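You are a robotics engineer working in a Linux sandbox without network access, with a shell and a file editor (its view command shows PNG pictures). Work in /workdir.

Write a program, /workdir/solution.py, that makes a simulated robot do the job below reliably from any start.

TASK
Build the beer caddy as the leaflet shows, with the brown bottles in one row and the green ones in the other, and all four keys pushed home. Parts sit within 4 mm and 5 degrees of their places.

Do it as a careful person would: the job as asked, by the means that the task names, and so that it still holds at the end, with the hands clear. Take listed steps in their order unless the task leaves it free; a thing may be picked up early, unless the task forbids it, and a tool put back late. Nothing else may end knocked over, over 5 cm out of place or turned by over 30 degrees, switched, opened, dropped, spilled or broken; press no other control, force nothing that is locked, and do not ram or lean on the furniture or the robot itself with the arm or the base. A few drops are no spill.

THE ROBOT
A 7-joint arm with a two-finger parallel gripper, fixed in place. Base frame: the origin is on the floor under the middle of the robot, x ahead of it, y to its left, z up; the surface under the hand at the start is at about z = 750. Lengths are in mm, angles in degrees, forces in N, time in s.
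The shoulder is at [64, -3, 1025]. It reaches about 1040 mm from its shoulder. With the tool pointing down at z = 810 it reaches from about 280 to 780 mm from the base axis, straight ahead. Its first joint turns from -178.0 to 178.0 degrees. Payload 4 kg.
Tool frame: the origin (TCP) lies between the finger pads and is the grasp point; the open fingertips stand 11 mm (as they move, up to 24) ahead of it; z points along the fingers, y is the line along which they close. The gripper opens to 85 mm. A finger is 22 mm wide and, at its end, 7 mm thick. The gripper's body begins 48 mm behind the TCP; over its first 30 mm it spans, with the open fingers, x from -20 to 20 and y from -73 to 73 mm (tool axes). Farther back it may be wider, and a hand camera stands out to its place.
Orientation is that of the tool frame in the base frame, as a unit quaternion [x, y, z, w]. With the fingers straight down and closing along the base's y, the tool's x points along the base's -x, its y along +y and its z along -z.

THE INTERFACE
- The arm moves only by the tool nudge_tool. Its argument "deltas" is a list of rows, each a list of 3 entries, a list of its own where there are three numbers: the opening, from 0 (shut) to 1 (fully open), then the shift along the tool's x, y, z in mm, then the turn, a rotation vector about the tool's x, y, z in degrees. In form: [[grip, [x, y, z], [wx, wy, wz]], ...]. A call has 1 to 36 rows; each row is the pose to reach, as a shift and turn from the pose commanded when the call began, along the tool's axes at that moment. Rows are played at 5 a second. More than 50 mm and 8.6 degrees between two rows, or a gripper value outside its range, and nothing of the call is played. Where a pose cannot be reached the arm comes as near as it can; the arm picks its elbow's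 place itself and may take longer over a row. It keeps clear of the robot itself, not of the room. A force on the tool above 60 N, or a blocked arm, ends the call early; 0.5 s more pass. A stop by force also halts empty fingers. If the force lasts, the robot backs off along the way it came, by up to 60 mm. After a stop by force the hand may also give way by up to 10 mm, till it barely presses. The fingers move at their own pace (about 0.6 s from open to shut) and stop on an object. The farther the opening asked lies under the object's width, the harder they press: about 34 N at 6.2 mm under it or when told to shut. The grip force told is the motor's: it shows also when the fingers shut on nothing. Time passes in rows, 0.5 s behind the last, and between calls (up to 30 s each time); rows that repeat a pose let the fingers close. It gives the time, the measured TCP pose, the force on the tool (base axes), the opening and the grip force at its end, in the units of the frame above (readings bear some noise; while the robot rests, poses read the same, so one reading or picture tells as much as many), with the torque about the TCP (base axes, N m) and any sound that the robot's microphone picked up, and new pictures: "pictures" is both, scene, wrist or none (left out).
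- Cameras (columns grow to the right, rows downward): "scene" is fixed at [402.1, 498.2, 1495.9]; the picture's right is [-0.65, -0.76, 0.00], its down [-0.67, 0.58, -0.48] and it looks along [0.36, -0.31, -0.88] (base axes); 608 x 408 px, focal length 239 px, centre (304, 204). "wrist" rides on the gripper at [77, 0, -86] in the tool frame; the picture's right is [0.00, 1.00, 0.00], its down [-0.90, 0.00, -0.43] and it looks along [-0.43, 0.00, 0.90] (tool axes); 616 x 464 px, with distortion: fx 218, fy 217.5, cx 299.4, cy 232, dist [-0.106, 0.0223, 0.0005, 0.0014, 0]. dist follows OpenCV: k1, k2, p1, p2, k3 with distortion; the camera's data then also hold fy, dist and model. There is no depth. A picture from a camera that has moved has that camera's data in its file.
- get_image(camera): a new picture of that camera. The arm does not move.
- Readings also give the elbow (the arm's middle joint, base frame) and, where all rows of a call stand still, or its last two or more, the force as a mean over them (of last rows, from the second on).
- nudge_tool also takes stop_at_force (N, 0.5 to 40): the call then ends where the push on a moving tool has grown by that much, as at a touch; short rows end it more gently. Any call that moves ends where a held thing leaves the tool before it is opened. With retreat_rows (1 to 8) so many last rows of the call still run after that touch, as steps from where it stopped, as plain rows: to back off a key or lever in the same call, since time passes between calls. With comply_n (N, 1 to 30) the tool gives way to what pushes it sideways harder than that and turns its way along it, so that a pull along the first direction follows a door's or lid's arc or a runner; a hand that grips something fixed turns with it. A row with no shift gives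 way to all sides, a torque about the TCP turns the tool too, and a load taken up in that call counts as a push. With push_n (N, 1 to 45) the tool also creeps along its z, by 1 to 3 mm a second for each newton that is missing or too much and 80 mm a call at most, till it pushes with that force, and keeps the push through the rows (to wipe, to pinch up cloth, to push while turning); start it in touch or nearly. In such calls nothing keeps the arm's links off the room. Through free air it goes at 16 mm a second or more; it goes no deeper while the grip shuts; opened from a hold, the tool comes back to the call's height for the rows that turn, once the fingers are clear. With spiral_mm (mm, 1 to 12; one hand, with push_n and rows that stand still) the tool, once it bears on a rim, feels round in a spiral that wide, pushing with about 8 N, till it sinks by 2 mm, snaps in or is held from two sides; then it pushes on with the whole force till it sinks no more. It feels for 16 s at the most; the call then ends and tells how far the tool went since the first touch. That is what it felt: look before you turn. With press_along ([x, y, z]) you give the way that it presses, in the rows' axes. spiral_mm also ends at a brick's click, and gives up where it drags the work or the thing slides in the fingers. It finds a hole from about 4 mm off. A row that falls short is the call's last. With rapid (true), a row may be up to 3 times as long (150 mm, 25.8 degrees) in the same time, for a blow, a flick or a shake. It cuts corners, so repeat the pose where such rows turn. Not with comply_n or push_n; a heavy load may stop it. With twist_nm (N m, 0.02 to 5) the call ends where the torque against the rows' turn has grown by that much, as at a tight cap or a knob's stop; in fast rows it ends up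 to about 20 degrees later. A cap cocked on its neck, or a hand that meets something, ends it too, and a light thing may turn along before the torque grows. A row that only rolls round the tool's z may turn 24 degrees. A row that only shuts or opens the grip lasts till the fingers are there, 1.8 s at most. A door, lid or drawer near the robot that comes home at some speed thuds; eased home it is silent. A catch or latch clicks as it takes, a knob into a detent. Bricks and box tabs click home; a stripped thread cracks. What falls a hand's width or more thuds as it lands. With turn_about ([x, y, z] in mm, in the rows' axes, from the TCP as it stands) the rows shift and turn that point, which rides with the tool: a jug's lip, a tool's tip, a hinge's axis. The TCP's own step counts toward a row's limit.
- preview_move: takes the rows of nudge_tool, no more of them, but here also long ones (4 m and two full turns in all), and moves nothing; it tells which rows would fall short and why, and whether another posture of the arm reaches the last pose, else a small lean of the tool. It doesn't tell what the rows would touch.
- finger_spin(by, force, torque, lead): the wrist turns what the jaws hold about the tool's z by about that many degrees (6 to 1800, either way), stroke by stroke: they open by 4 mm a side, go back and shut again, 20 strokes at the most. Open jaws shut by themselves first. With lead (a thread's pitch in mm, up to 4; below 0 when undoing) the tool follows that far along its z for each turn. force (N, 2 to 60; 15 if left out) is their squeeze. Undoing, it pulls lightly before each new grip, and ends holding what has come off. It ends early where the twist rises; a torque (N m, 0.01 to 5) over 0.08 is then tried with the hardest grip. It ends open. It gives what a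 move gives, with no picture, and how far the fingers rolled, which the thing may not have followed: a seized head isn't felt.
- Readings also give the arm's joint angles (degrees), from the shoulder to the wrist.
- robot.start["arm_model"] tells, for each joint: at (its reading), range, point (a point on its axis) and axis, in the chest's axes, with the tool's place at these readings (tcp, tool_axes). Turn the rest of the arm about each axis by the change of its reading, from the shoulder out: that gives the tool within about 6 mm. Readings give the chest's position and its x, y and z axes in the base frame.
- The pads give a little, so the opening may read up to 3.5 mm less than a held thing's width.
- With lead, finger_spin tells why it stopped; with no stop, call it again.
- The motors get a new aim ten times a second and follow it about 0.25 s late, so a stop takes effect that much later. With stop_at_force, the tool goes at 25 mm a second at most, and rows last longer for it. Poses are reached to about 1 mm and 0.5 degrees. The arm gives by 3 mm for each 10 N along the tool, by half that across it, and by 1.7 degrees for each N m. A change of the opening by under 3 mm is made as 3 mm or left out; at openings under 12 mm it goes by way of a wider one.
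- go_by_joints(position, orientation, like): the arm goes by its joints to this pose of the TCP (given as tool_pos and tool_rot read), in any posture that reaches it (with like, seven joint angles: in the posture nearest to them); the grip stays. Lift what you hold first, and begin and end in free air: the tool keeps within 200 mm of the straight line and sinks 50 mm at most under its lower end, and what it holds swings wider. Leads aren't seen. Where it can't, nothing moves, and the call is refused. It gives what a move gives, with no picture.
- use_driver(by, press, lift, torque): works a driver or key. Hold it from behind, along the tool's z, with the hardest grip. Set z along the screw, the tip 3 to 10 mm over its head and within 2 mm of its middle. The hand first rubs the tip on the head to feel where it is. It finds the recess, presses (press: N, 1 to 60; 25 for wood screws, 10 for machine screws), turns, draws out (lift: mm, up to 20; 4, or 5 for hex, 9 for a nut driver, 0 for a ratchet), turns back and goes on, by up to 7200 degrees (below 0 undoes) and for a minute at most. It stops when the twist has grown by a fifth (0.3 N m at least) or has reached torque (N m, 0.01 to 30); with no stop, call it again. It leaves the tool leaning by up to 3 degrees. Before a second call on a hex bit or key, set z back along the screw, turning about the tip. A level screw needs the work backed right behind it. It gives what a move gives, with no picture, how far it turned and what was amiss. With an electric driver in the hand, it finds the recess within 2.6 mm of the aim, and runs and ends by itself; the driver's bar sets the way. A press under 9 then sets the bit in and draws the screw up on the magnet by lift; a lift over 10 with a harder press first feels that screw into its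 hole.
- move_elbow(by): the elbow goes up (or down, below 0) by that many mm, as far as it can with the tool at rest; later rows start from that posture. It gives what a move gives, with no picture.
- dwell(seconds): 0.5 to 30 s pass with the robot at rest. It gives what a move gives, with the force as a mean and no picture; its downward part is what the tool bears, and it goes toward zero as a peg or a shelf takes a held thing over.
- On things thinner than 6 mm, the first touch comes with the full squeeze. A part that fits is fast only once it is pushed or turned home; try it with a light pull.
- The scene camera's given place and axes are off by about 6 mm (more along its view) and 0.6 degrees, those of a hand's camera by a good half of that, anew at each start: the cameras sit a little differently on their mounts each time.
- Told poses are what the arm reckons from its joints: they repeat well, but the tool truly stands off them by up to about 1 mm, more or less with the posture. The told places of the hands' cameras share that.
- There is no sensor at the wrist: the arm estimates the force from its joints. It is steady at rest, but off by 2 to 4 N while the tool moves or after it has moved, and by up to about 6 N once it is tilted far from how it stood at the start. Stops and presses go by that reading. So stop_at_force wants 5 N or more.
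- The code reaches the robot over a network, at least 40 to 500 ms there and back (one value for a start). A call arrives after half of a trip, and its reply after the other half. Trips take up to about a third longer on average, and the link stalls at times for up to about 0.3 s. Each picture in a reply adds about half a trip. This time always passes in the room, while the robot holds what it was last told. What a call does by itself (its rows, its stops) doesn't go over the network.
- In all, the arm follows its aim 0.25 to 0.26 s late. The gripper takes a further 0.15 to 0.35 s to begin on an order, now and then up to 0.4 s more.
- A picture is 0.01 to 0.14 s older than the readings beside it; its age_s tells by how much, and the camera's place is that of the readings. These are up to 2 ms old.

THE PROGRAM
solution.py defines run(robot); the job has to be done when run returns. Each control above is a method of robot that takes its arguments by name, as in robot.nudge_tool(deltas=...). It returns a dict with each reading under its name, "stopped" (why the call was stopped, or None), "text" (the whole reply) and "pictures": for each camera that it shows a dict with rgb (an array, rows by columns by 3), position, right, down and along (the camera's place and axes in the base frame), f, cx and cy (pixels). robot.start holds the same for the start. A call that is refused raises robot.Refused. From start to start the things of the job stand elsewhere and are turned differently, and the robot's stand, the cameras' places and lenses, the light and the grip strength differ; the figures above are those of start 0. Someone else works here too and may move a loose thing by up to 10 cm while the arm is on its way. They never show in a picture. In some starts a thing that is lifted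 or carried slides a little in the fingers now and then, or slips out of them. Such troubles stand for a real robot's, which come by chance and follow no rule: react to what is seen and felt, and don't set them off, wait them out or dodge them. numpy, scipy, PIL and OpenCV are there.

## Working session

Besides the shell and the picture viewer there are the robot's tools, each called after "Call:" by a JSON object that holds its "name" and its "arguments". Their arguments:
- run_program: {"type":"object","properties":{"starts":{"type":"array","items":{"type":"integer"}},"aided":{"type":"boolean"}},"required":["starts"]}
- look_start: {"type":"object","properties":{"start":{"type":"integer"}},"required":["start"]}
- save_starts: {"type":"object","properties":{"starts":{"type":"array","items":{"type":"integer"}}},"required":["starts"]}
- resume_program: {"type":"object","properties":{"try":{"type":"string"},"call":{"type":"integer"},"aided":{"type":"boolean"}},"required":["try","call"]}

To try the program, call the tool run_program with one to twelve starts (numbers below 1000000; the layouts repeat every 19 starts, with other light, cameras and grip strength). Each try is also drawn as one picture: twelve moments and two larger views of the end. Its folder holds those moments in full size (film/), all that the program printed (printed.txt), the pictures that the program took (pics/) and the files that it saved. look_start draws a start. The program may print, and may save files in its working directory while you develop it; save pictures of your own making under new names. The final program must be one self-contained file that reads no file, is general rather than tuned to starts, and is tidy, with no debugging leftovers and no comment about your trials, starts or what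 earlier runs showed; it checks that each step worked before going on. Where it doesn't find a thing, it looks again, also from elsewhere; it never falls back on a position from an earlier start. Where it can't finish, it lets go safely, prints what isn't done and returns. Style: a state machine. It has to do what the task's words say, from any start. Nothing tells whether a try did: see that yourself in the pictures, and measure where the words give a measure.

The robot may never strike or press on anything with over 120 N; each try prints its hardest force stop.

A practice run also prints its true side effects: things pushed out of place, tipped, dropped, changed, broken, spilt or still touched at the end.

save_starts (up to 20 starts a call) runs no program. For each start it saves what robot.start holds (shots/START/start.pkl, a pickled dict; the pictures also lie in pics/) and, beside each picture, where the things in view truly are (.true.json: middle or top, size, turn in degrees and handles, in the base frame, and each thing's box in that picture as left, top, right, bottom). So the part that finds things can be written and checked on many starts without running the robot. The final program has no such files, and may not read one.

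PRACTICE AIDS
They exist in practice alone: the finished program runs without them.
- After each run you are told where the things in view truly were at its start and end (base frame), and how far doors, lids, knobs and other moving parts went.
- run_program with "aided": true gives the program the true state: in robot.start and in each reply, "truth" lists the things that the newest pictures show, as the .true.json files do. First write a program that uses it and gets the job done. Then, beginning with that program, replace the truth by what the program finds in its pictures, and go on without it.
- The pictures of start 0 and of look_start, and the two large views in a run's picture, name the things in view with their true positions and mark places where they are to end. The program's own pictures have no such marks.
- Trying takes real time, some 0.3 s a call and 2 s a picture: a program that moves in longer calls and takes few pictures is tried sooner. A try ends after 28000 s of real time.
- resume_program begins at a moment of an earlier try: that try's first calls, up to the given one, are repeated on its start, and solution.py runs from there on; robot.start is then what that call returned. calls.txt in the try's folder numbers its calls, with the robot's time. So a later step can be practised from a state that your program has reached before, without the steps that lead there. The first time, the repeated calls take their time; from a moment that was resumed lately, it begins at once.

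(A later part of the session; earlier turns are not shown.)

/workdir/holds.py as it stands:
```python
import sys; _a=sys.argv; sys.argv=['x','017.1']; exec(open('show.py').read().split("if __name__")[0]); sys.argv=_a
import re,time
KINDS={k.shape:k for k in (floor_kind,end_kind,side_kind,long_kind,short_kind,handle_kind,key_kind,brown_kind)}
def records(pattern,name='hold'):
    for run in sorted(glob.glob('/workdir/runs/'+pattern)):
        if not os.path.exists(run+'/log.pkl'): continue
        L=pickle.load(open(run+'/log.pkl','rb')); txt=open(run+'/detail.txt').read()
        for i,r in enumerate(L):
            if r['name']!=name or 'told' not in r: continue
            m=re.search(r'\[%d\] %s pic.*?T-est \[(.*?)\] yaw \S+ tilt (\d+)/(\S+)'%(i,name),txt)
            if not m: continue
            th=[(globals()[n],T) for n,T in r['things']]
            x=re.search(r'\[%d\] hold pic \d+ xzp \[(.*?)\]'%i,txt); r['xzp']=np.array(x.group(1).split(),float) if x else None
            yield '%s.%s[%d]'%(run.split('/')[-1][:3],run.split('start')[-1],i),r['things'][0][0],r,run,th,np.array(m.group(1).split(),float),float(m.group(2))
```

```bash
cd /workdir && cat src/g_plan.py | head -300
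```

```text
# ---------------------------------------------------------------- planning

STANDOFF = 50.0
LIFT = 45.0
FAR = 30.0
EYE = (77.0, 0.0, -86.0)


class Space:
    """The table and a list of bodies, to keep things clear of."""

    def __init__(self, bodies):
        self.bodies = [(shape, inv(T)) for shape, T in bodies]
        corners = [carry(T, shape.corners) for shape, T in bodies]
        self.low = np.array([c.min(0) for c in corners]).reshape(-1, 3)
        self.high = np.array([c.max(0) for c in corners]).reshape(-1, 3)

    def clearance(self, points, enough=FAR, table=True):
        """The least distance of the points from anything, up to `enough`."""
        low, high = points.min(0), points.max(0)
        least = min(enough, low[2] - TABLE) if table else enough
        for index in np.flatnonzero(np.all((self.low < high + least) & (self.high > low - least), 1)):
            shape, back = self.bodies[index]
            local = carry(back, points)
            near = np.all((local > shape.low - least) & (local < shape.high + least), 1)
            if near.any():
                least = min(least, shape.distance(local[near]).min())
            if least < 0:
                break
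        return least

    def hand_clearance(self, poses, opening, enough=FAR, least=0.0):
        """The hand's and the forearm's clearance along some poses; the search ends once it is under `least`."""
        for T in poses:
            enough = self.clearance(carry(T, hand_points(opening)), enough)
            if enough >= least and T[2, 3] - HAND_LENGTH * T[2, 2] < TABLE + 380:
                forearm = np.linspace(T[:3, 3] - HAND_LENGTH * T[:3, 2], posture(T)[2], 8)[:6]
                enough = self.clearance(forearm, enough + 75) - 75
            if enough < least:
                break
        return enough


class Step:
    """A part's way to where it is let go: in the caddy's frame if that is a seat, else in the base frame.

    The robot takes a look at way[-3], and the last leg is straight. `entries` are the distances from the way's end
    at which the part has to slip into something. A joined way begins where the part is. `rest` is where it comes to rest.
    """

    def __init__(self, kind, title, way, entries=(), seat=None, grasps=None, joined=False):
        self.grasps, self.joined = grasps or kind.grasps, joined
        self.kind, self.title, self.way, self.entries, self.seat, self.rest = kind, title, way, entries, seat, way[-1]
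        self.along = (way[-1] - way[-2])[:3, 3] / norm((way[-1] - way[-2])[:3, 3])

    def placed(self, caddy, sway=0.0):
        return self.way if self.seat is None else [caddy @ swayed(self.seat, sway) @ inv(self.seat) @ T for T in self.way]


def rest_step(kind, pose):
    return Step(kind, "set down the " + kind.name, [raised(pose, dz) for dz in (45, 18, 6, 0)])


def return_step(kind, pose):
    """Takes a part to a place that may be a slot."""
    return Step(kind, "put back the " + kind.name, [raised(pose, dz) for dz in (60, 34, 28, 0)], [22, 15])


def leaflet_jobs():
    """The jobs in the leaflet's order. Each is a list of alternative steps, of which one has to be done."""
    def seated(kind, title, way, entries, *more):
        return Step(kind, title, way, entries, way[-1], *more)

    def end(spin):
        way = [turn(z=spin) @ flat(x, 0, z, 90) for x, z in ((158, 62), (150, 12), (147, 0), (102, 0))]
        return [seated(end_kind, "end", way, [40])]

    def key(title, spin, z):
        seat = turn(z=spin) @ shift(115.4, 0, z - 22)
        return [seated(key_kind, title, [seat @ shift(x, 0, z) for x, z in ((22, 55), (3, 30), (0, 25), (0, 0))], [22])]

    def side(sign):
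        way = [shift(0, sign * y, z) for y, z in ((90, 150), (67.5, 124), (67.5, 119), (67.5, 35))]
        return [seated(side_kind, "side", way, [80, 40])]

    def short(x):
        """It leans away from the end and is let go a little early, which keeps the knuckles off the end."""
        leaning = shift(x, 0, 78) @ turn(y=-2.4 * np.sign(x)) @ shift(z=-78)
        way = [flat(0.3 * x, 0, z, 90) for z in (215, 135)] + [leaning @ flat(0, 0, z, 90) for z in (124, 119, 36)]
        return [Step(short_kind, "short divider", way, [79, 20], flat(x, 0, 26, 90))]

    def bottle(kind, x, y):
        way = [shift(0.5 * x, 1.3 * y, z) for z in (240, 135)] + [shift(x, y, z) for z in (124, 119, 26)]
        return [seated(kind, kind.name, way, [89, 60])]

    def handle(title, stations, entry, *more):
        """It goes half way in, till it lies balanced in the first end, and is then taken anew between the ends."""
        return [seated(handle_kind, title, [turn(z=spin) @ shift(x, 0, 238.1) for x in stations], [entry], *more)
                for spin in (0, 180)]

    long_way = [flat(0, 0, 285, 20), flat(0, 0, 50, 20), shift(z=36), shift(z=30), shift(z=21)]
    return ([end(0), end(180), key("floor key", 0, 26), key("floor key", 180, 26), side(1), side(-1),
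             [seated(long_kind, "long divider", long_way, [5])], short(32.2), short(-32.2)]
            + [bottle(kind, x, y) for kind, y in zip(BOTTLES, (33, -33)) for x in (65.6, -65.6, 0)]
            + [handle("handle into one end", (280, 254, 248, 102), 142, BEHIND_MIDDLE),
               handle("handle into the other end", (102, 50, 44, 0), 40, NEAR_TIP, True),
               key("handle key", 0, 254), key("handle key", 180, 254)])


def strain(poses, room, clearance, wanted):
    """What speaks against working at these tool poses."""
    lean = np.degrees(np.arccos(-poses[0][2, 2]))
    return (lean / 40) ** 2 + 3 * ramp(room, 35, 0) ** 2 + 4 * ramp(clearance, wanted, 1) ** 2


def nearest_first(pose, grasp, spins, roll):
    """The symmetries under which the arm reaches a part, those with the most upright and relaxed hand first. With
    each come a bound on its cost, and the cost of rolling the last joint there from `roll`, if that is given."""
    offers = []
    for spin in spins:
        T = pose @ spin @ grasp.hold
        room = reach_room([T]) if T[2, 2] < 0.05 else -1
        if room > 2:
            rolling = 0.0 if roll is None else ((posture(T)[1] - roll) / 110) ** 2
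            offers.append((strain([T], room, FAR, 9) + rolling, rolling, spin))
    return sorted(offers, key=lambda offer: offer[0])


def best_hold(kind, way, grasp, space, spins, tight=None, roll=None):
    """The best (cost, symmetry) for holding a part by a grasp along a way, and for the open hand at the way's end.
    `tight` is the least clearance that will do, if not the grasp's."""
    best, usual = (np.inf, None), 1.5 if kind in (key_kind, short_kind) else 2.5
    tight = tight or grasp.tight or usual
    if grasp in BY_THE_NECK and tilt_of(way[-1]) > 30:
        return best
    for bound, rolling, spin in nearest_first(way[-1], grasp, spins, roll):
        if bound >= best[0]:
            break
        held = [T @ spin @ grasp.hold for T in reversed(way)]
        away = [held[0] @ shift(z=-back) for back in np.linspace(0, STANDOFF, 5)]
        clearance = space.hand_clearance(away[:1], grasp.opening, 9, tight)
        room = reach_room(away[:0:-1] + held) if clearance >= tight else -1
        if room > 2:
            clearance = space.hand_clearance(away[1:], grasp.opening, clearance, tight)
            clearance = space.hand_clearance(held, grasp.width, clearance, tight)
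            cost = strain(held, room, clearance, 3 * usual) + rolling
            if clearance >= tight and cost < best[0]:
                best = cost, spin
    return best


def lift_way(kind, pose):
    """The way along which the hand lifts a loose part, last pose first. The tip of a fallen end goes up in an arc."""
    if kind is not end_kind or tilt_of(pose) < 50:
        return [raised(pose, dz) for dz in (LIFT, 30, 15, 0)]
    outward = np.r_[pose[:2, 2], 0] / norm(pose[:2, 2])
    angles = np.radians(np.linspace(35, tilt_of(pose), 7))
    way = [shift(*230 * (np.sin(angle) * outward + np.cos(angle) * UP - pose[:3, 2])) @ pose for angle in angles]
    return [raised(way[0], dz) for dz in (110, 55)] + way


class Holds:
    """The grasps that work along a way, found as they are asked for. allowed(grasp, symmetry) rules some out."""

    def __init__(self, kind, way, space, allowed=lambda grasp, spin: True, tight=None, carrying=False):
        self.kind, self.way, self.space, self.allowed, self.tight = kind, way, space, allowed, tight
        self.carrying, self.known = carrying, {}

    def best(self, grasp, roll=None):
        spins = [spin for spin in self.kind.symmetries if self.allowed(grasp, spin)]
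        return best_hold(self.kind, self.way, grasp.carried if self.carrying else grasp, self.space, spins, self.tight, roll)

    def __call__(self, grasp):
        if grasp not in self.known:
            self.known[grasp] = self.best(grasp)
        return self.known[grasp]


def shared_grasp(places, bound=np.inf):
    """The cheapest (cost, grasp) that works at all of some places, given as Holds."""
    best, places = (bound, None), sorted(places, key=lambda holds: -len(holds.known))
    for grasp in sorted(places[0].kind.grasps, key=lambda g: g.cost):
        cost = grasp.cost
        if cost >= best[0] or best[1] and best[1].tight and cost > best[1].cost + 0.3:
            break
        for holds in places:
            cost += holds(grasp)[0] if cost < best[0] else 0
        if cost < best[0]:
            best = cost, grasp
    return best


def step_holds(step, caddy, space):
    """A key goes in by a firm grasp, with the camera on the outer side, where it sees the hole. What goes into a slot by
    a rough grasp is held low."""
    def allowed(grasp, spin):
        if grasp.rough:
            return step.seat is None and (not step.entries or (step.way[-1] @ spin @ grasp.hold)[2, 3] < TABLE + 110)
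        if step.seat is not None and step.kind is key_kind:
            return carry(spin @ grasp.hold, EYE)[0] > 30
        return grasp in step.grasps and (spin is step.kind.symmetries[0] or not step.joined)

    return Holds(step.kind, chain(step.placed(caddy), 16), space, allowed, carrying=True)


def on_bare_table(world, points):
    return world.table.distance(points).max() < -9


WORK_ZONE = Shape([box((-178, 178), (-92, 92), (0, 270)), box((-295, 295), (-72, 72), (80, 270))])

TURNING_ROOM = Shape([np.vstack([circle(150, 0), circle(150, 30)])])


def within(zone, pose, things, margin=0.0):
    """The things that reach into a shape, or come that near to it."""
    space = Space([(zone, pose)])
    return [t for t in things if space.clearance(carry(t.pose, t.shape.surface), margin + 1, False) < margin]


def choose_site(world, jobs):
    """A place for the caddy at which the awkward steps can be done, with few things in the way."""
    movable = world.small()
    bodies = world.bodies([world.floor] + movable)
    space, offers = Space(bodies), []
    plan = box(np.linspace(-165, 165, 34), np.linspace(-92, 92, 19), [12])
    middle = (carry(world.rack, (0, 66, 0))[1] + carry(world.tray, (0, -80, 0))[1]) / 2
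    for x, y, yaw in box(range(370, 621, 25), middle + np.arange(-60, 61, 15), range(0, 180, 10)):
        site = flat(x, y, TABLE, yaw)
        across = abs(wrap(yaw - bearing((x, y)) - 90, 180))
        clearance = space.clearance(carry(site, plan), 30, False) if across < 65 else 0
        if clearance > 5 and on_bare_table(world, carry(site, plan)):
            offers.append((2 * ramp(clearance, 30, 5) ** 2 + (across / 40) ** 2 + ((x - 490) / 120) ** 2
                           + 2 * len(within(WORK_ZONE, site, movable)), site))
    best, tried = (np.inf, None), 0
    for cost, site in sorted(offers, key=lambda offer: offer[0]):
        for index in (2, 3, 0, 1, 15, 17, 18):
            if cost < best[0]:
                built = [(FLOOR, site)] + [(job[0].kind.shape, site @ job[0].seat) for job in jobs[:index] if job is not jobs[15]]
                there = Space((bodies if index < 15 else world.fixtures()) + built)
                cost += min(shared_grasp([step_holds(step, site, there)])[0] for step in jobs[index])
        best = min(best, (cost, site), key=lambda offer: offer[0])
        tried += best[1] is not None
        if tried > 20:
            break
    return best[1]


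def floor_slides(world):
    """Steps that take the floor to the site just over the table, as it may tip in the fingers. Returns those with
    the fewest small things in their way, and the things in the way of the first."""
    floor, small, offers = world.floor, world.small(), []
    space = Space(world.bodies([floor] + small))
    for site in (world.site @ spin for spin in floor_kind.symmetries):
        for x, y, share in [(0, 0, 0.5)] + [*box((0, -35, 35), (0, -20, 20), (0, 1))]:
            middle = shift(x, y) @ blend(floor.pose, site, [share])[0]
            turns = [shift(*(middle - T)[:3, 3]) @ T for T in (floor.pose, site)] * bool(share != 0.5)
            way = [raised(T, 5) for T in chain([floor.pose, *turns, site], 15)]
            swept = carry_all(np.array(way), FLOOR.surface[::3])
            gaps = [space.clearance(points, 9, False) for points in swept]
            if min(gaps) >= min(gaps[0], gaps[-1], 6) - 1 and on_bare_table(world, np.array(way)[:, :3, 3]):
                touched = [t for t in small if Space([(t.shape, t.pose)]).clearance(swept.reshape(-1, 3), 9, False) < 8]
                step = Step(floor_kind, "slide the floor", [floor.pose] + way + [raised(site, 4.9), site], joined=True)
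                offers.append((len(touched), len(way) - min(gaps), step, touched))
    offers.sort(key=lambda offer: offer[:2])
    return [step for count, _, step, _ in offers[:4] if count == offers[0][0]], offers[0][3] if offers else []


class Transfer:
    """One move of a part. At both ends the tool's pose is the part's pose, times a symmetry, times the grasp.

    `home` is where the part came from, `origin` its seat there if it had one, and `exit` the moves that free it.
    """

    def __init__(self, thing, step, grasp, source, target):
        self.thing, self.step, self.grasp = thing, step, grasp
        self.put = target(grasp)[1]
        roll = posture(target.way[-1] @ self.put @ grasp.carried.hold)[1]
        self.take = inv(thing.pose) @ source.way[-1] @ source.best(grasp, roll)[1]
        self.home, self.origin = None, thing.seat
        self.exit = [np.eye(4)] if step.joined else [T @ inv(source.way[-1]) for T in source.way[-2::-1]]
        self.attempts = self.retakes = 0


def free_spots(world, thing):
    """Roomy places on the bare table. Keys and bottles may stay there for long, so they keep out of the work zone."""
    zones = [(WORK_ZONE, world.site)] + [(TURNING_ROOM, world.site)] * world.astray()
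    count, radius, zones = (14, 25 + thing.shape.radius / 2, zones) if thing in world.small() else (7, 35, [])
    space = Space(world.bodies([thing]) + zones)
    offers, ring = [], np.vstack([circle(r, z) for r in (0, radius) for z in (5, thing.shape.high[2] / 2)])
    for spot in box(range(280, 781, 25), range(-650, 651, 25), [TABLE]):
        if 330 < norm(spot[:2]) < 770 and on_bare_table(world, spot + ring) and not world.doubted(spot, 80):
            clearance = space.clearance(spot + ring, 100, False)
            if clearance > 0:
                offers.append((abs(norm(spot[:2]) - 540) / 150 + norm(spot - thing.middle) / 600 - clearance / 40, spot))
    spots = []
    for _, spot in sorted(offers, key=lambda offer: offer[0]):
        if len(spots) < count and all(norm(spot - other) > 65 for other in spots):
```

```bash
cd /workdir && cat src/g_plan.py | tail -n +301
```

```text
            spots.append(spot)
    return spots


def grounded(kind, rest):
    """The pose of a part that is turned as `rest` says, on the ground over the origin."""
    return shift(*-carry(rest, kind.shape.centre)[:2], -carry(rest, kind.shape.corners)[:, 2].min()) @ rest


def rest_steps(thing, spot):
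    """Steps that stand or lay a part down at a spot. The handle may also be let go aslant, so that it topples."""
    kind, steps = thing.kind, []
    rests = [(turn(x=90), 360) if kind in SLATS else (np.eye(4), 1 if kind in BOTTLES else 180)]
    if kind is key_kind or kind in BOTTLES and tilt_of(thing.pose) > 45:
        rests += [(turn(y=90), 360)] + [(turn(x=90), 360)] * (kind is key_kind and bool(abs(thing.pose[2, 1]) > 0.5))
    for rest, period in rests + [(turn(x=45), 360)] * (kind is handle_kind):
        for yaw in range(0, period, 45):
            place = flat(*spot, bearing(spot) + yaw)
            steps.append(rest_step(kind, place @ grounded(kind, rest)))
            if kind is handle_kind:
                steps[-1].rest = place
    return steps


def aside_steps(world, thing):
    """Steps that take a key or bottle out of the way."""
    return [step for spot in free_spots(world, thing) for step in rest_steps(thing, spot)
            if thing.kind is key_kind or tilt_of(step.way[-1]) < 45]


def slot_steps(world, kind):
    """Steps that stand a side or divider, upright or on end, in a slot of the rack that is wider than its own."""
    return [return_step(kind, world.rack @ slot @ grounded(kind, turn(y=spin))) for owner, slot in RACK_SLOTS
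            for spin in (0, 90, -90) if kind in SLATS and owner.shape.high[1] > kind.shape.high[1]]


def squared(thing):
    """The nearest pose in which a leaning part would rest on a face."""
    axis = np.abs(thing.pose[2, :3]).argmax()
    up = thing.pose[:3, axis] * np.sign(thing.pose[2, axis])
    about = np.cross(up, UP)
    pivot = shift(*thing.middle)
    return pivot @ turn(*about / max(norm(about), 1e-9) * np.degrees(np.arccos(min(up[2], 1)))) @ inv(pivot) @ thing.pose


def plan_transfer(world, things, steps, shunned=(), roughly=False):
    """The best move of one of the things along one of the steps; else a move to a stopover on the way there. A thing
    that has strayed goes first, as it may lean on the others.

    `shunned` lists (thing, grasp) that are not to be tried again. As a last resort, a part is taken roughly: with
    fingers that may graze things, and a key or the handle as if it rested on a face.
    """
    def first_move(source, goals, stopovers, depth, bound):
        best = bound, None
        for tried, group in enumerate(stopovers if depth else [goals]):
            for step, target, onward in group:
                cost, grasp = shared_grasp([source, target], best[0])
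                if grasp and depth:
                    cost += first_move(onward, goals, [group], depth - 1, best[0] - cost)[0]
                if cost < best[0] - 1e-6:
                    best = cost, (step, grasp, source, target)
            if best[1] and tried > 3:
                break
        return best

    def options(thing):
        space = Space(world.bodies([thing]))
        pose = squared(thing) if roughly and thing.kind in (key_kind, handle_kind) else thing.pose

        def fits(step):
            points = carry(step.way[-2], thing.shape.surface)
            return step.seat is not None or space.clearance(points, 9, False) > 3 and (step.entries or on_bare_table(world, points))

        def targets(ways):
            return [(step, step_holds(step, world.floor.pose, space), Holds(thing.kind, lift_way(thing.kind, step.rest), space))
                    for step in ways if fits(step)]

        def allowed(grasp, spin):
            suits = grasp.rough >= roughly and (grasp.carried is grasp or tilt_of(pose) > 50)
            return suits and (thing, grasp) not in shunned and (spin is thing.kind.symmetries[0] or not steps[0].joined)

        @functools.cache
        def stopovers():
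            slots = targets(slot_steps(world, thing.kind))
            return [slots] + [slots + targets(rest_steps(thing, spot)) for spot in free_spots(world, thing)]

        source = Holds(thing.kind, lift_way(thing.kind, pose), space, allowed, -1.0 if roughly else None)
        return source, targets(steps), stopovers

    for strayed in (True, False):
        known, best = {thing: options(thing) for thing in things if thing.strayed == strayed}, (np.inf, None)
        for depth in range(1 if steps[0].joined else 3 + strayed):
            for thing, (source, goals, stopovers) in known.items():
                cost, move = first_move(source, goals, stopovers() if depth else [], depth, best[0])
                if move:
                    best = cost, Transfer(thing, *move)
            if best[1]:
                return best[1]
    return None if roughly else plan_transfer(world, things, steps, shunned, True)


def plan_push(world, thing):
    """For a part that the fingers have no room to take: a stroke of the shut fingers that pushes it into the open.
    Returns the tool's poses (behind the stroke, at its start, at its end) and the part's shift, or None."""
    def awkwardness(offset):
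        return shared_grasp([Holds(thing.kind, lift_way(thing.kind, shift(*offset) @ thing.pose), space)])[0]

    space, own = Space(world.bodies([thing])), Space([(thing.shape, thing.pose)])
    if awkwardness((0, 0, 0)) < 4:
        return None
    points, goals, best = carry(raised(thing.pose, 1), thing.shape.surface), [], (np.inf, None)
    gap = space.clearance(points, 3, False) - 1.5
    for way in carry(turn(z=yaw_of(thing.pose)), circle(1, 0, 24 if thing.kind is key_kind else 4)):
        for length in range(5, 121, 5):
            if space.clearance(points + length * way, 3, False) < gap or not on_bare_table(world, points + (length + 25) * way):
                break
            if length % 40 == 0:
                goals.append((length / 60 + awkwardness(length * way), way, length))
    for cost, way, length in sorted(goals, key=lambda goal: goal[0]):
        tip = thing.middle - (np.max((thing.middle - points) @ way) + 16) * way
        for heading, pitch, above in box(range(0, 360, 90), (0, 20, -20, 35, -35), (-4, 4)) if cost < best[0] else ():
            start = hand_pose(tip + above * UP, bearing(way) + heading, pitch) @ shift(z=-fingertip(0))
            stroke = [start @ shift(z=-STANDOFF), start, shift(*(length + 8) * way) @ start]
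            clearance = min(own.hand_clearance(chain(stroke[:2], 8), 0), space.hand_clearance(chain(stroke, 8), 0, 9, 1))
            if clearance >= 1 and reach_room(stroke) > 2:
                offer = cost + strain(stroke, reach_room(stroke), clearance, 5), (stroke, length * way)
                best = min(best, offer, key=lambda offer: offer[0])
    return best[1]


def viewpoint(world, arm, thing, earlier, distances, pitches=(0, 25)):
    """A tool pose that shows a thing well, from another side than the earlier views."""
    space, others = Space(world.bodies()), world.bodies([thing])
    points = carry(thing.pose, thing.shape.surface[::len(thing.shape.surface) // 25])
    offers = []
    for heading, distance, pitch in itertools.product(range(0, 360, 30), distances, pitches):
        T = hand_pose(thing.middle, heading, pitch) @ shift(*-carry(arm.camera.place, distance * np.array([0, -0.2, 0.98])))
        if reach_room([T]) > 8 and space.hand_clearance([T], FULL_OPENING, FAR, FAR) >= FAR:
            eye = carry(T, arm.camera.place[:3, 3])
            hidden = np.any([shape.hides(carry(inv(P), eye), carry(inv(P), points)) for shape, P in others], 0).mean()
            sight = (eye - thing.middle) / distance
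            fresh = min([1.0] + [norm(sight - (v.eye - thing.middle) / norm(v.eye - thing.middle)) for v in earlier])
            offers.append((6 * hidden + distance / 100 + abs(posture(T)[1] - arm.roll) / 120 - 4 * fresh, T))
    return min(offers, key=lambda offer: offer[0])[1] if offers else None


def via_poses(ends, count, steady):
    """Poses for a roadmap: above and behind its ends, and scattered over the way between them. Steady ones hardly
    lean otherwise than the ends do, so that a load hangs still."""
    chance = np.random.default_rng(int(100 * np.abs(ends[0]).sum()) + count)
    for T in ends:
        yield from (raised(T, dz) for dz in (30, 65, 105, 145, 185, 230, 280))
        yield from (T @ shift(z=-back) for back in (30, 70))
    for _ in range(count):
        T, other = ends[::chance.choice((1, -1))]
        point = T[:3, 3] + chance.choice((0, 0, 1)) * chance.uniform() * (other[:3, 3] - T[:3, 3])
        wild = chance.uniform()
        point[:2] *= 1 + chance.uniform() * (470 / norm(point[:2]) - 1)
        point += wild * chance.normal(0, 40, 3) + chance.uniform(20, 330) * UP
        heading = wild ** 2 * chance.normal(0, 90)
        toward = turn(z=heading) @ other if steady else hand_pose(point, bearing(T[:3, 1]) - 90 + heading)
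        outward = np.cross(point, UP) / norm(point[:2]) * wild * chance.uniform(0, 14 if steady else 35)
        via = turn(*outward) @ blend(T, toward, [np.clip(chance.uniform(-steady, 2), 0, 1)])[0]
        via[:3, 3] = point
        yield via
        if steady:
            point = ends[0][:3, 3] + np.clip(chance.uniform(-0.2, 1.4), 0, 1) * (ends[1] - ends[0])[:3, 3]
            point[2] = ends[0][2, 3] + chance.uniform(70, 150)
            yield shift(*point - via[:3, 3] + chance.normal(0, (80, 60, 0))) @ via


def roadmap_route(start, roll, goal, clearance, risk, margin, count, steady):
    """Searches a roadmap of about `count` poses for rows that keep a margin, or what there is of it near the ends.
    risk(pose) weighs the length of a way."""
    def wanted(T):
        return min([margin] + [gap - 1.5 + 0.15 * norm(T[:2, 3] - end[:2, 3]) for end, gap in gaps])

    def clear(T):
        return clearance(T, wanted(T), wanted(T)) >= wanted(T)

    @functools.cache
    def stretch(i, j):
        for winding in (0, 1, -1):
            if reach_room([nodes[i]] + leg(nodes[i], nodes[j], 40, winding), rolls[i]) >= 0:
                poses = leg(nodes[i], nodes[j], 0.7 * margin, winding, margin / 5)
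                if not all(map(clear, poses[2::4] + poses[0::4] + poses[1::2])):
                    return None
                pace = 16 + 24 * ramp(min(map(wanted, poses)), 5, 20)
                return leg(nodes[i], nodes[j], pace, winding, 2 + pace / 7) + [nodes[j]]
        return None

    gaps = [(T, clearance(T, FAR, -np.inf)) for T in (start, goal)]
    nodes = [start, goal] + [T for T in via_poses((start, goal), count, steady) if reach_room([T]) > 4 and clear(T)]
    rolls = [roll] + [posture(T)[1] for T in nodes[1:]]
    places = np.array([np.r_[T[:2, 3], 1.5 * angle, T[2, 3], 150 * T[:3, 2]] for T, angle in zip(nodes, rolls)])
    risks, across = np.array([risk(T) for T in nodes]), norm(places[:, None, :3] - places[:, :3])
    lengths = 40 + norm(places[:, None] - places) + np.maximum(risks[:, None], risks) * np.maximum(across - 60, 0)
    for _ in range(4 * count):
        before, path = csgraph.dijkstra(lengths, indices=0, return_predecessors=True)[1], [1]
        while path[0] > 0:
            path.insert(0, int(before[path[0]]))
        if path[0] < 0:
            break
        blocked = next((pair for pair in zip(path, path[1:]) if stretch(*pair) is None), None)
        if blocked is None:
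            return [T for pair in zip(path, path[1:]) for T in stretch(*pair)]
        lengths[blocked] = 0
    return None


def route(start, roll, goal, space, opening, load=None, table=None):
    """Rows from one tool pose to another that keep the hand, and the points of its load, clear of everything.
    They come in two stages: a brisk one, and the last one down among the things. High ways are preferred; but given
    the table, the load is kept low and off its edge, so that it would not fall far."""
    def clearance(T, enough, least):
        enough = space.hand_clearance([T], opening, enough, least)
        return enough if load is None or enough < least else space.clearance(carry(T, load), enough)

    def lowest(T):
        return carry(T, hand_points(opening) if load is None else load)[:, 2].min()

    def risk(T):
        height = lowest(T) - TABLE
        if table is None:
            return 6 * ramp(height, 295, 50)
        return 6 * ramp(height, 125, 50) + 8 * ramp(height, 150, 330) + 14 * ramp(table.distance(T[None, :3, 3])[0], -100, -10)

    bulky = load is not None and float(np.ptp(load, axis=0).max()) > 100
    efforts = [(22, 60, bulky)] if table is None else [(24, 200, True)]
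    if bulky:
        efforts = [(40, 50, True)] * (table is None) + efforts + [(14, 120, True)]
    for effort in efforts + [(14, 120, False), (7, 200, False)]:
        rows = roadmap_route(start, roll, goal, clearance, risk, *effort)
        if rows:
            heights = np.array([lowest(T) for T in [start] + rows])
            brisk = heights > min(TABLE + (290 if bulky else 215), heights.max() - 10)
            if table is not None:
                brisk = [True] + [norm((T - goal)[:3, 3]) > 110 for T in rows]
            last = np.flatnonzero(brisk)[-1]
            return rows[:last], rows[last:]
    return None
```

```bash
cd /workdir && cat d.sh; grep -n "key score\|TROUBLE\|UNEXP\|plan .*key" runs/036_start88/detail.txt | cut -c1-220 | head -70
```

```text
#!/bin/bash
# d.sh RUN [fromcall] [tocall] [v]: compact view of detail.txt
python3 - "$@" <<'P'
import sys,glob,re
f=glob.glob('/workdir/runs/%s/detail.txt'%(sys.argv[1].replace('.','_start') if '.' in sys.argv[1] else sys.argv[1]+'_*'))[0]; a=[x for x in sys.argv[2:] if x.isdigit()]
lo=int(a[0]) if a else 0; hi=int(a[1]) if len(a)>1 else 10**9; v='v' in sys.argv; n=0; pend=''
for l in open(f):
    m=re.match(r'\s+#(\d+)|[A-Z_]+  call (\d+)',l)
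    if m: n=int(m.group(1) or m.group(2))
    if not lo<=n<=hi: continue
    l=re.sub(r' +',' ',l.rstrip()).replace('[ ','[').replace(' ]',']'); l=re.sub(r' \(\d\.\ds\)','',l)
    if l.startswith(' #') and 'STOP' not in l:
        if not v: continue
        if 'q' not in sys.argv: l=l.split(' q [')[0]
    m=re.match(r'([A-Z_]+) call (\d+) t (\d+) real (\d+) job (\d+)',l)
    if m: pend+=('%s@%s(j%s) '%(m.group(1),m.group(2),m.group(5)) if m.group(1)=='PLAN' else '%s@%s '%(m.group(1).lower(),m.group(2))); continue
    print((pend+l)[:260]); pend=''
print(pend)
P
141:   plan set down the key: key at [503.6 173.  780. ] tilt 0 g100 -> [380. 550. 750.] (12.5s)
179:   plan floor key: key at [380.7 550.2 772. ] tilt 0 g8 -> [115.4   0.    4. ] (1.6s)
218:   plan set down the key: key at [745.7 141.6 772. ] tilt 0 g104 -> [455. 550. 750.] (6.6s)
257:   plan floor key: key at [454.6 550.2 772. ] tilt 0 g8 -> [-115.4    0.     4. ] (1.3s)
789:   plan handle key: key at [602.5 179.4 780. ] tilt 0 g0 -> [115.4   0.  232. ] (0.8s)
802:   plan set down the key: key at [612.8 184.1 790. ] tilt 87 g124 -> [401.6 554.  761. ] (32.9s)
806:   UNEXPECTED wedge key [604.0, 179.0, 780.0] yaw -62.0 tilt 0 off 14
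808:TROUBLE the key is not where it was
829:   plan handle key: key at [603.  179.4 780. ] tilt 0 g0 -> [115.4   0.  232. ] (0.8s)
840:   plan set down the key: key at [612.9 183.8 790.3] tilt 89 g124 -> [401.6 554.  761. ] (27.3s)
852:TROUBLE the arm was stopped on its way
860:   UNEXPECTED wedge key [499.0, 253.0, 769.0] yaw -67.0 tilt 90 off 135
875:   plan set down the key: key at [415.3 113.9 757. ] tilt 90 g52 -> [361.9 562.5 757. ] (10.5s)
910:   plan handle key: key at [380.6 550.1 757. ] tilt 90 g16 -> [115.4   0.  232. ] (0.8s)
916:   plan handle key: key at [379.2 551.2 757. ] tilt 90 g16 -> [115.4   0.  232. ] (0.4s)
954:   plan set down the key: key at [498.2 253.  769. ] tilt 90 g126 -> [401.6 554.  761. ] (28.0s)
989:   plan set down the key: key at [380.9 550.2 761. ] tilt 90 g118 -> [380. 475. 750.] (3.4s)
1028:   plan handle key: key at [380.4 474.9 772. ] tilt 0 g0 -> [-115.4    0.   232. ] (0.3s)
```

```bash
cd /workdir; cat show.py
```

```text
exec(open('/workdir/dev.py').read())
# show.py RUN idx[:view] ... [s=scale] [c=cols] [raw] [full]
run=glob.glob('/workdir/runs/%s'%(sys.argv[1].replace('.','_start') if '.' in sys.argv[1] else sys.argv[1]+'_*'))[0]; L=pickle.load(open(run+'/log.pkl','rb')); opt=dict(a.split('=') for a in sys.argv[2:] if '=' in a); ims=[]
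_PICS={}
def logview(r,j,run=run):
    n,tool,op=r['views'][j]; cam=Camera(); cam.mount,cam.gains=r['mount'],r['gains']
    if run not in _PICS: _PICS[run]=[(f[:-5],np.array(json.load(open(f))['position'])) for f in sorted(glob.glob(run+'/pics/*_wrist.json'))]
    eye=carry(tool,NOMINAL[:3,3]); f=min(_PICS[run],key=lambda p:norm(p[1]-(r['told'][j] if 'told' in r else eye)))[0]
    v=loadview(f,cam,op); v.tool=tool; v.file=f; return v
if __name__=='__main__':
  for a in [a for a in sys.argv[2:] if a[0].isdigit()]:
    r=L[int(a.split(':')[0])]; th=[(globals()[n],T) for n,T in r['things'] if n not in('PEDESTAL','LEAFLET')]
    for j in ([int(a.split(':')[1])] if ':' in a else range(len(r['views']))):
        v=logview(r,j); crop=(0,0,616,464)
        if 'full' not in sys.argv:
            P=v.pixels(carry(th[0][1],th[0][0].corners)); pad=int(opt.get('pad',25)); lo=np.clip(P.min(0)-pad,0,(600,450)); hi=np.clip(P.max(0)+pad,16,(616,464)); crop=(*lo,*hi)
        if 'crop' in opt: crop=eval(opt['crop'])
        if 'raw' in sys.argv or 'both' in sys.argv: ims.append(overlay(v,[],s=int(opt.get('s',2)),crop=crop))
        if 'raw' not in sys.argv: ims.append(overlay(v,th,s=int(opt.get('s',2)),crop=crop))
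  tile(ims,int(opt.get('c',3)))
```

```bash
cd /workdir && ./d.sh 036.88 780 880 | cut -c1-240
```

```text
(no output)
```

```bash
cd /workdir && sed -n 785,875p runs/036_start88/detail.txt | grep -v '^   #[0-9]* rows' | cut -c1-250
```

```text
VERIFY  call 561 t 1500 real 2524 job 16
   [151] seat pic 562 d [ 2.5  0.1 -1.   0.3  0.4 -0.1] cad [-1.   0.1  0.2 -0.1  0. ] sh 0.86 n 160 err 0.25 T-est [1.4 0.8 0.7] yaw -0.2 tilt 0/0.5 (3.1s)
PLAN  call 562 t 1500 real 2534 job 17
   plan handle key: key at [602.5 179.4 780. ] tilt 0 g0 -> [115.4   0.  232. ] (0.8s)
INSPECT  call 562 t 1500 real 2537 job 17
   [152] key pic 568 score 0.60 at [603.3 179.2 780. ] z [  0.   0. 100.] T-est [-0.5 -0.5  0. ] yaw -0.7 tilt 0/0.0 (1.6s)
   [153] key pic 575 score 0.68 at [612.8 184.1 790. ] z [  -6. -100.    4.] T-est [-0.1 10.4  9.8] yaw 1.2 tilt 0/87.8 (3.3s)
   plan set down the key: key at [612.8 184.1 790. ] tilt 87 g124 -> [401.6 554.  761. ] (32.9s)
PICK  call 575 t 1545 real 2672 job 17
   UNEXPECTED wedge key [604.0, 179.0, 780.0] yaw -62.0 tilt 0 off 14
   [154] refit pic 578 key d [-0.   0.2 -0.2  0.1 -0.5  0.3] sh 0.46 n 40 T-est [-0.2 10.  10. ] yaw 0.9 tilt 0/88.3 (0.1s)
TROUBLE the key is not where it was
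RECOVER  call 578 t 1580 real 2693 job 17
RISE  call 579 t 1582 real 2694 job 17
SURVEY  call 579 t 1582 real 2694 job 17
   check_panels [] (7.3s)
   [155] key pic 596 score 0.76 at [415.4 114.4 757. ] z [-100.    0.    0.] T-est [0.  1.6 0.2] yaw -37.8 tilt 90/90.0 (4.6s)
   [156] key pic 596 score 0.54 at [603.  179.4 780. ] z [  0.   0. 100.] T-est [-0.8 -0.7  0. ] yaw -1.9 tilt 0/0.0 (4.4s)
   [157] stock pic 596 ['key 415,114 t90', 'key 603,179 t0'] (17.9s)
   [158] seat pic 596 d [-1.3  0.  -0.7 -0.5  0.1 -0.2] cad [-0.2 -0.1  0.4  0.1  0. ] sh 0.83 n 883 err 0.19 T-est [0.1 0.8 0.1] yaw -0.2 tilt 0/0.5 (28.3s)
EXAMINE  call 596 t 1614 real 2969 job 17
PLAN  call 596 t 1614 real 2969 job 17
   plan handle key: key at [603.  179.4 780. ] tilt 0 g0 -> [115.4   0.  232. ] (0.8s)
INSPECT  call 596 t 1614 real 2972 job 17
   [159] key pic 603 score 0.69 at [603.4 178.6 780. ] z [  0.   0. 100.] T-est [ 0.1 -0.7  0. ] yaw 2.3 tilt 0/0.0 (1.6s)
   [160] key pic 607 score 0.61 at [612.9 183.8 790.3] z [ -10. -100.    0.] T-est [ 0.8 10.3 10.1] yaw 0.9 tilt 0/89.9 (2.0s)
   plan set down the key: key at [612.9 183.8 790.3] tilt 89 g124 -> [401.6 554.  761. ] (27.3s)
PICK  call 607 t 1680 real 3063 job 17
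   [161] refit pic 610 key d [0.2 0.9 0.  0.5 0.5 1.6] sh 0.46 n 39 T-est [ 0.3 10.4 10.6] yaw -0.7 tilt 0/89.8 (0.0s)
CARRY  call 615 t 1724 real 3088 job 17
   #616 STOP stopped in row 12: the held thing left the tool; the command {'heard': 'thud'} [ 1.5  0.5 -0.5]
TROUBLE the arm was stopped on its way
RECOVER  call 616 t 1728 real 3091 job 17
RISE  call 618 t 1731 real 3092 job 17
SURVEY  call 618 t 1731 real 3092 job 17
   UNEXPECTED wedge key [499.0, 253.0, 769.0] yaw -67.0 tilt 90 off 135
   check_panels [] (6.7s)
   [163] key pic 635 score 0.55 at [498.2 253.  769. ] z [  0. 100.   0.] T-est [ 0.3  0.  -0.8] yaw 0.4 tilt 90/90.0 (2.6s)
   [164] key pic 635 score 0.49 at [415.3 113.9 757. ] z [-100.    0.    0.] T-est [-0.   1.6 -0.3] yaw -37.9 tilt 90/90.0 (3.8s)
   [165] stock pic 635 ['key 498,252 t90', 'key 415,113 t90'] (12.4s)
   [166] seat pic 635 d [-0.   0.1 -0.9  0.4  0.  -0.1] cad [-0.4 -0.1  0.5  0.   0. ] sh 0.83 n 832 err 0.22 T-est [-0.   1.   0.2] yaw -0.3 tilt 0/0.4 (21.2s)
EXAMINE  call 635 t 1763 real 3176 job 17
PLAN  call 635 t 1763 real 3176 job 17
   plan set down the key: key at [415.3 113.9 757. ] tilt 90 g52 -> [361.9 562.5 757. ] (10.5s)
```

```bash
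cd /workdir && OMP_NUM_THREADS=1 timeout 200 python3 show.py 036.88 153 s=4 c=4 both pad=18
```

```text
(no output)
```

View /workdir/v/a.png

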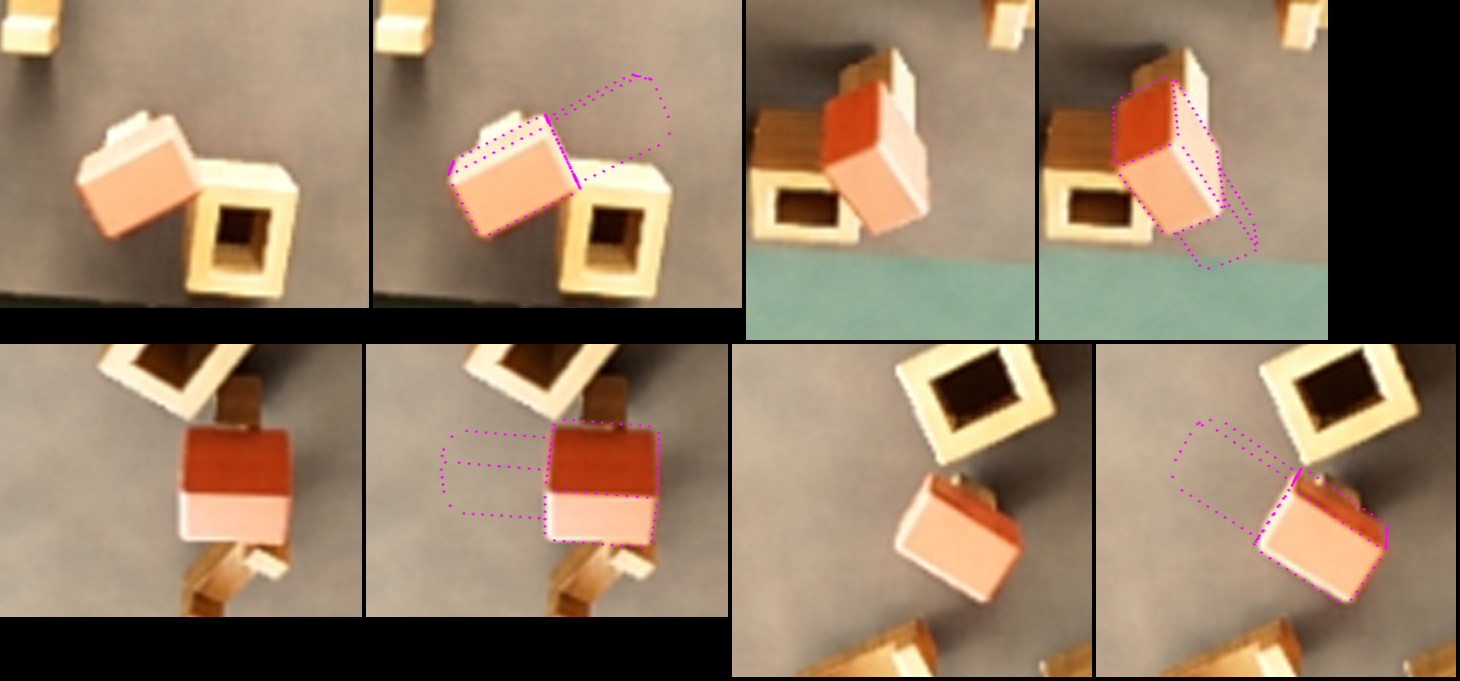

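```bash
cd /workdir && cat st.py ed.py; cat dev.py | head -40; cat t47.py; nproc
```

```text
# offline: exec(open('st.py').read()); job=state('017.0','441_plan')
exec(open('/workdir/holds.py').read())
os.makedirs('/tmp/w',exist_ok=True); os.chdir('/tmp/w'); exec(open('/workdir/dbg.py').read().split('class _Robot')[0]+'class _Robot: pass\n'); os.chdir('/workdir')
def state(run,name):
    job=_U(open('/workdir/runs/%s/st/%s.pkl'%(run.replace('.','_start'),name),'rb')).load()[0]
    for k,v in World().__dict__.items(): job.world.__dict__.setdefault(k,v)
    return job
def sub(p,*pairs):
    p='/workdir/'+p; s=open(p).read()
    for a,b in zip(pairs[::2],pairs[1::2]):
        assert s.count(a)==1,(p,a,s.count(a)); s=s.replace(a,b)
    open(p,'w').write(s)
def between(p,a,b,new):
    p='/workdir/'+p; s=open(p).read(); assert s.count(a)==1,(a,s.count(a)); i=s.index(a); j=s.index(b,i+1) if b else len(s)
    open(p,'w').write(s[:i]+new+s[j:])
import glob,json,pickle,os,sys
exec(''.join(open(f).read() for f in sorted(glob.glob('/workdir/src/*.py'))))
NOMINAL=shift(77,0,-86); NOMINAL[:3,:3]=np.array([[0,1,0],[-0.9027,0,-0.4303],[-0.4303,0,0.9027]]).T
def loadview(path,mount,opening=85.):
    d=json.load(open(path+'.json')); d['rgb']=cv2.imread(path+'.png')[...,::-1]
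    if not isinstance(mount,Camera): c=Camera(); c.mount=mount; mount=c
    v=View(d,mount,None,opening); v.tool=v.told@inv(NOMINAL)
    return v
def overlay(v,things,s=3,crop=None,others=(),pad=25):
    im=cv2.resize(v.rgb[...,::-1].astype('u1'),None,fx=s,fy=s,interpolation=cv2.INTER_CUBIC); al=[]
    for sh,T in things:
        P=carry(T,sh.edges(carry(inv(T),v.eye))[0]); ok=v.sees(P,list(things)+list(others))
        for u in v.pixels(P[ok]):
            c=((u+.5)*s-.5); al.append(c); cv2.circle(im,(int(c[0]*16),int(c[1]*16)),12,(255,0,255),-1,cv2.LINE_AA,4)
    if crop is None and al:
        al=np.array(al); l,t=np.maximum(al.min(0)-pad*s,0).astype(int); r,b=(al.max(0)+pad*s).astype(int); return im[t:b,l:r]
    if crop is None: return im
    l,t,r,b=[int(c*s) for c in crop]; return im[t:b,l:r]
def tile(ims,cols,out='v/a.png'):
    rows=[]
    for j in range(0,len(ims),cols):
        H=max(i.shape[0] for i in ims[j:j+cols]); rows.append(np.hstack([cv2.copyMakeBorder(i,0,H-i.shape[0],0,4,0) for i in ims[j:j+cols]]))
    W=max(r.shape[1] for r in rows); cv2.imwrite(out,np.vstack([cv2.copyMakeBorder(r,0,4,0,W-r.shape[1],0) for r in rows]))
def rectv(v,T,xr,yr,s=4,grid=10,lab=20,axes=(0,1),gamma=1):
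    xs=np.arange(xr[0],xr[1],1/s); ys=np.arange(yr[1],yr[0],-1/s); X,Y=np.meshgrid(xs,ys)
    P=T[:3,3]+X[...,None]*T[:3,axes[0]]+Y[...,None]*T[:3,axes[1]]; u=v.pixels(P).astype('f4')
    im=cv2.remap(v.rgb[...,::-1].astype('u1'),u[...,0],u[...,1],cv2.INTER_CUBIC); im=(255*(im/255.)**gamma).astype('u1')
    if grid:
        ov=im.copy()
        for g in range(int(np.ceil(xr[0]/grid))*grid,int(xr[1])+1,grid): a=int(round((g-xr[0])*s)); cv2.line(ov,(a,0),(a,len(ys)),(255,255,0),1)
        for g in range(int(np.ceil(yr[0]/grid))*grid,int(yr[1])+1,grid): a=int(round((yr[1]-g)*s)); cv2.line(ov,(0,a),(len(xs),a),(255,255,0),1)
        im=cv2.addWeighted(im,.7,ov,.3,0)
        for g in range(int(np.ceil(xr[0]/lab))*lab,int(xr[1])+1,lab): cv2.putText(im,str(g),(int((g-xr[0])*s)+1,12),0,.42,(255,0,255),1)
        for g in range(int(np.ceil(yr[0]/lab))*lab,int(yr[1])+1,lab): cv2.putText(im,str(g),(1,int((yr[1]-g)*s)-1),0,.42,(255,0,255),1)
    return im
def edge_report(views,shape,T,others=(),reach=2.5,minn=6):
    """per straight edge: least-squares 3D offset of the picture edges"""
    groups={}
    for v in views:
        pts,ways=shape.edges(carry(inv(T),v.eye)); P=carry(T,pts); ok=v.sees(P,[(shape,T)]+list(others))
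# stock regression: rerun take_stock on logged surveys, compare with what was found then
exec(open('holds.py').read())
for run in sorted(glob.glob('/workdir/runs/%s'%sys.argv[1]))[int(sys.argv[2])::int(sys.argv[3])]:
    L=pickle.load(open(run+'/log.pkl','rb')); done=0
    for i,r in enumerate(L):
        if r['name']!='stock' or (done and 'all' not in sys.argv): continue
        done+=1; vs=[logview(r,j,run) for j in range(len(r['views']))]
        for v in vs: v.camera=vs[0].camera
        th=[(globals()[n],T) for n,T in r['things']]; w=World(); g=lambda s:next((T for sh,T in th if sh is s),None)
        w.rack,w.tray,w.leaflet=g(RACK),g(TRAY),g(LEAFLET)
        w.things=[Thing(KINDS[s],T) for s,T in th if s in KINDS and s not in (KEY,BOTTLE)]; w.floor=w.things[0]; w.floor.seat=np.eye(4)
        t=time.time(); ch=Chart(vs); w.table=find_table(ch); take_stock(ch,w); old=[(s,T) for s,T in th if s in (KEY,BOTTLE)]; out=[]
        for x in w.small():
            s,T=min([o for o in old if o[0] is x.shape],key=lambda o:norm(carry(o[1],o[0].centre)-x.middle)); d=norm(carry(T,s.centre)-x.middle)
            if d>1.5 or abs(tilt_of(T)-tilt_of(x.pose))>5: out.append('%s %s d %.1f tilt %d/%d'%(x.kind.name,x.middle.round(),d,tilt_of(x.pose),tilt_of(T)))
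        R,Ty=find_rack(ch),find_tray(ch)
        print(run[-11:],i,len(w.small()),len(old),out,'rack',None if R is None else unscrew(inv(R)@w.rack)[[0,1,5]].round(1),'tray',None if Ty is None else unscrew(inv(Ty)@w.tray)[[0,1,5]].round(1),'%.0fs'%(time.time()-t),flush=True)
2
```

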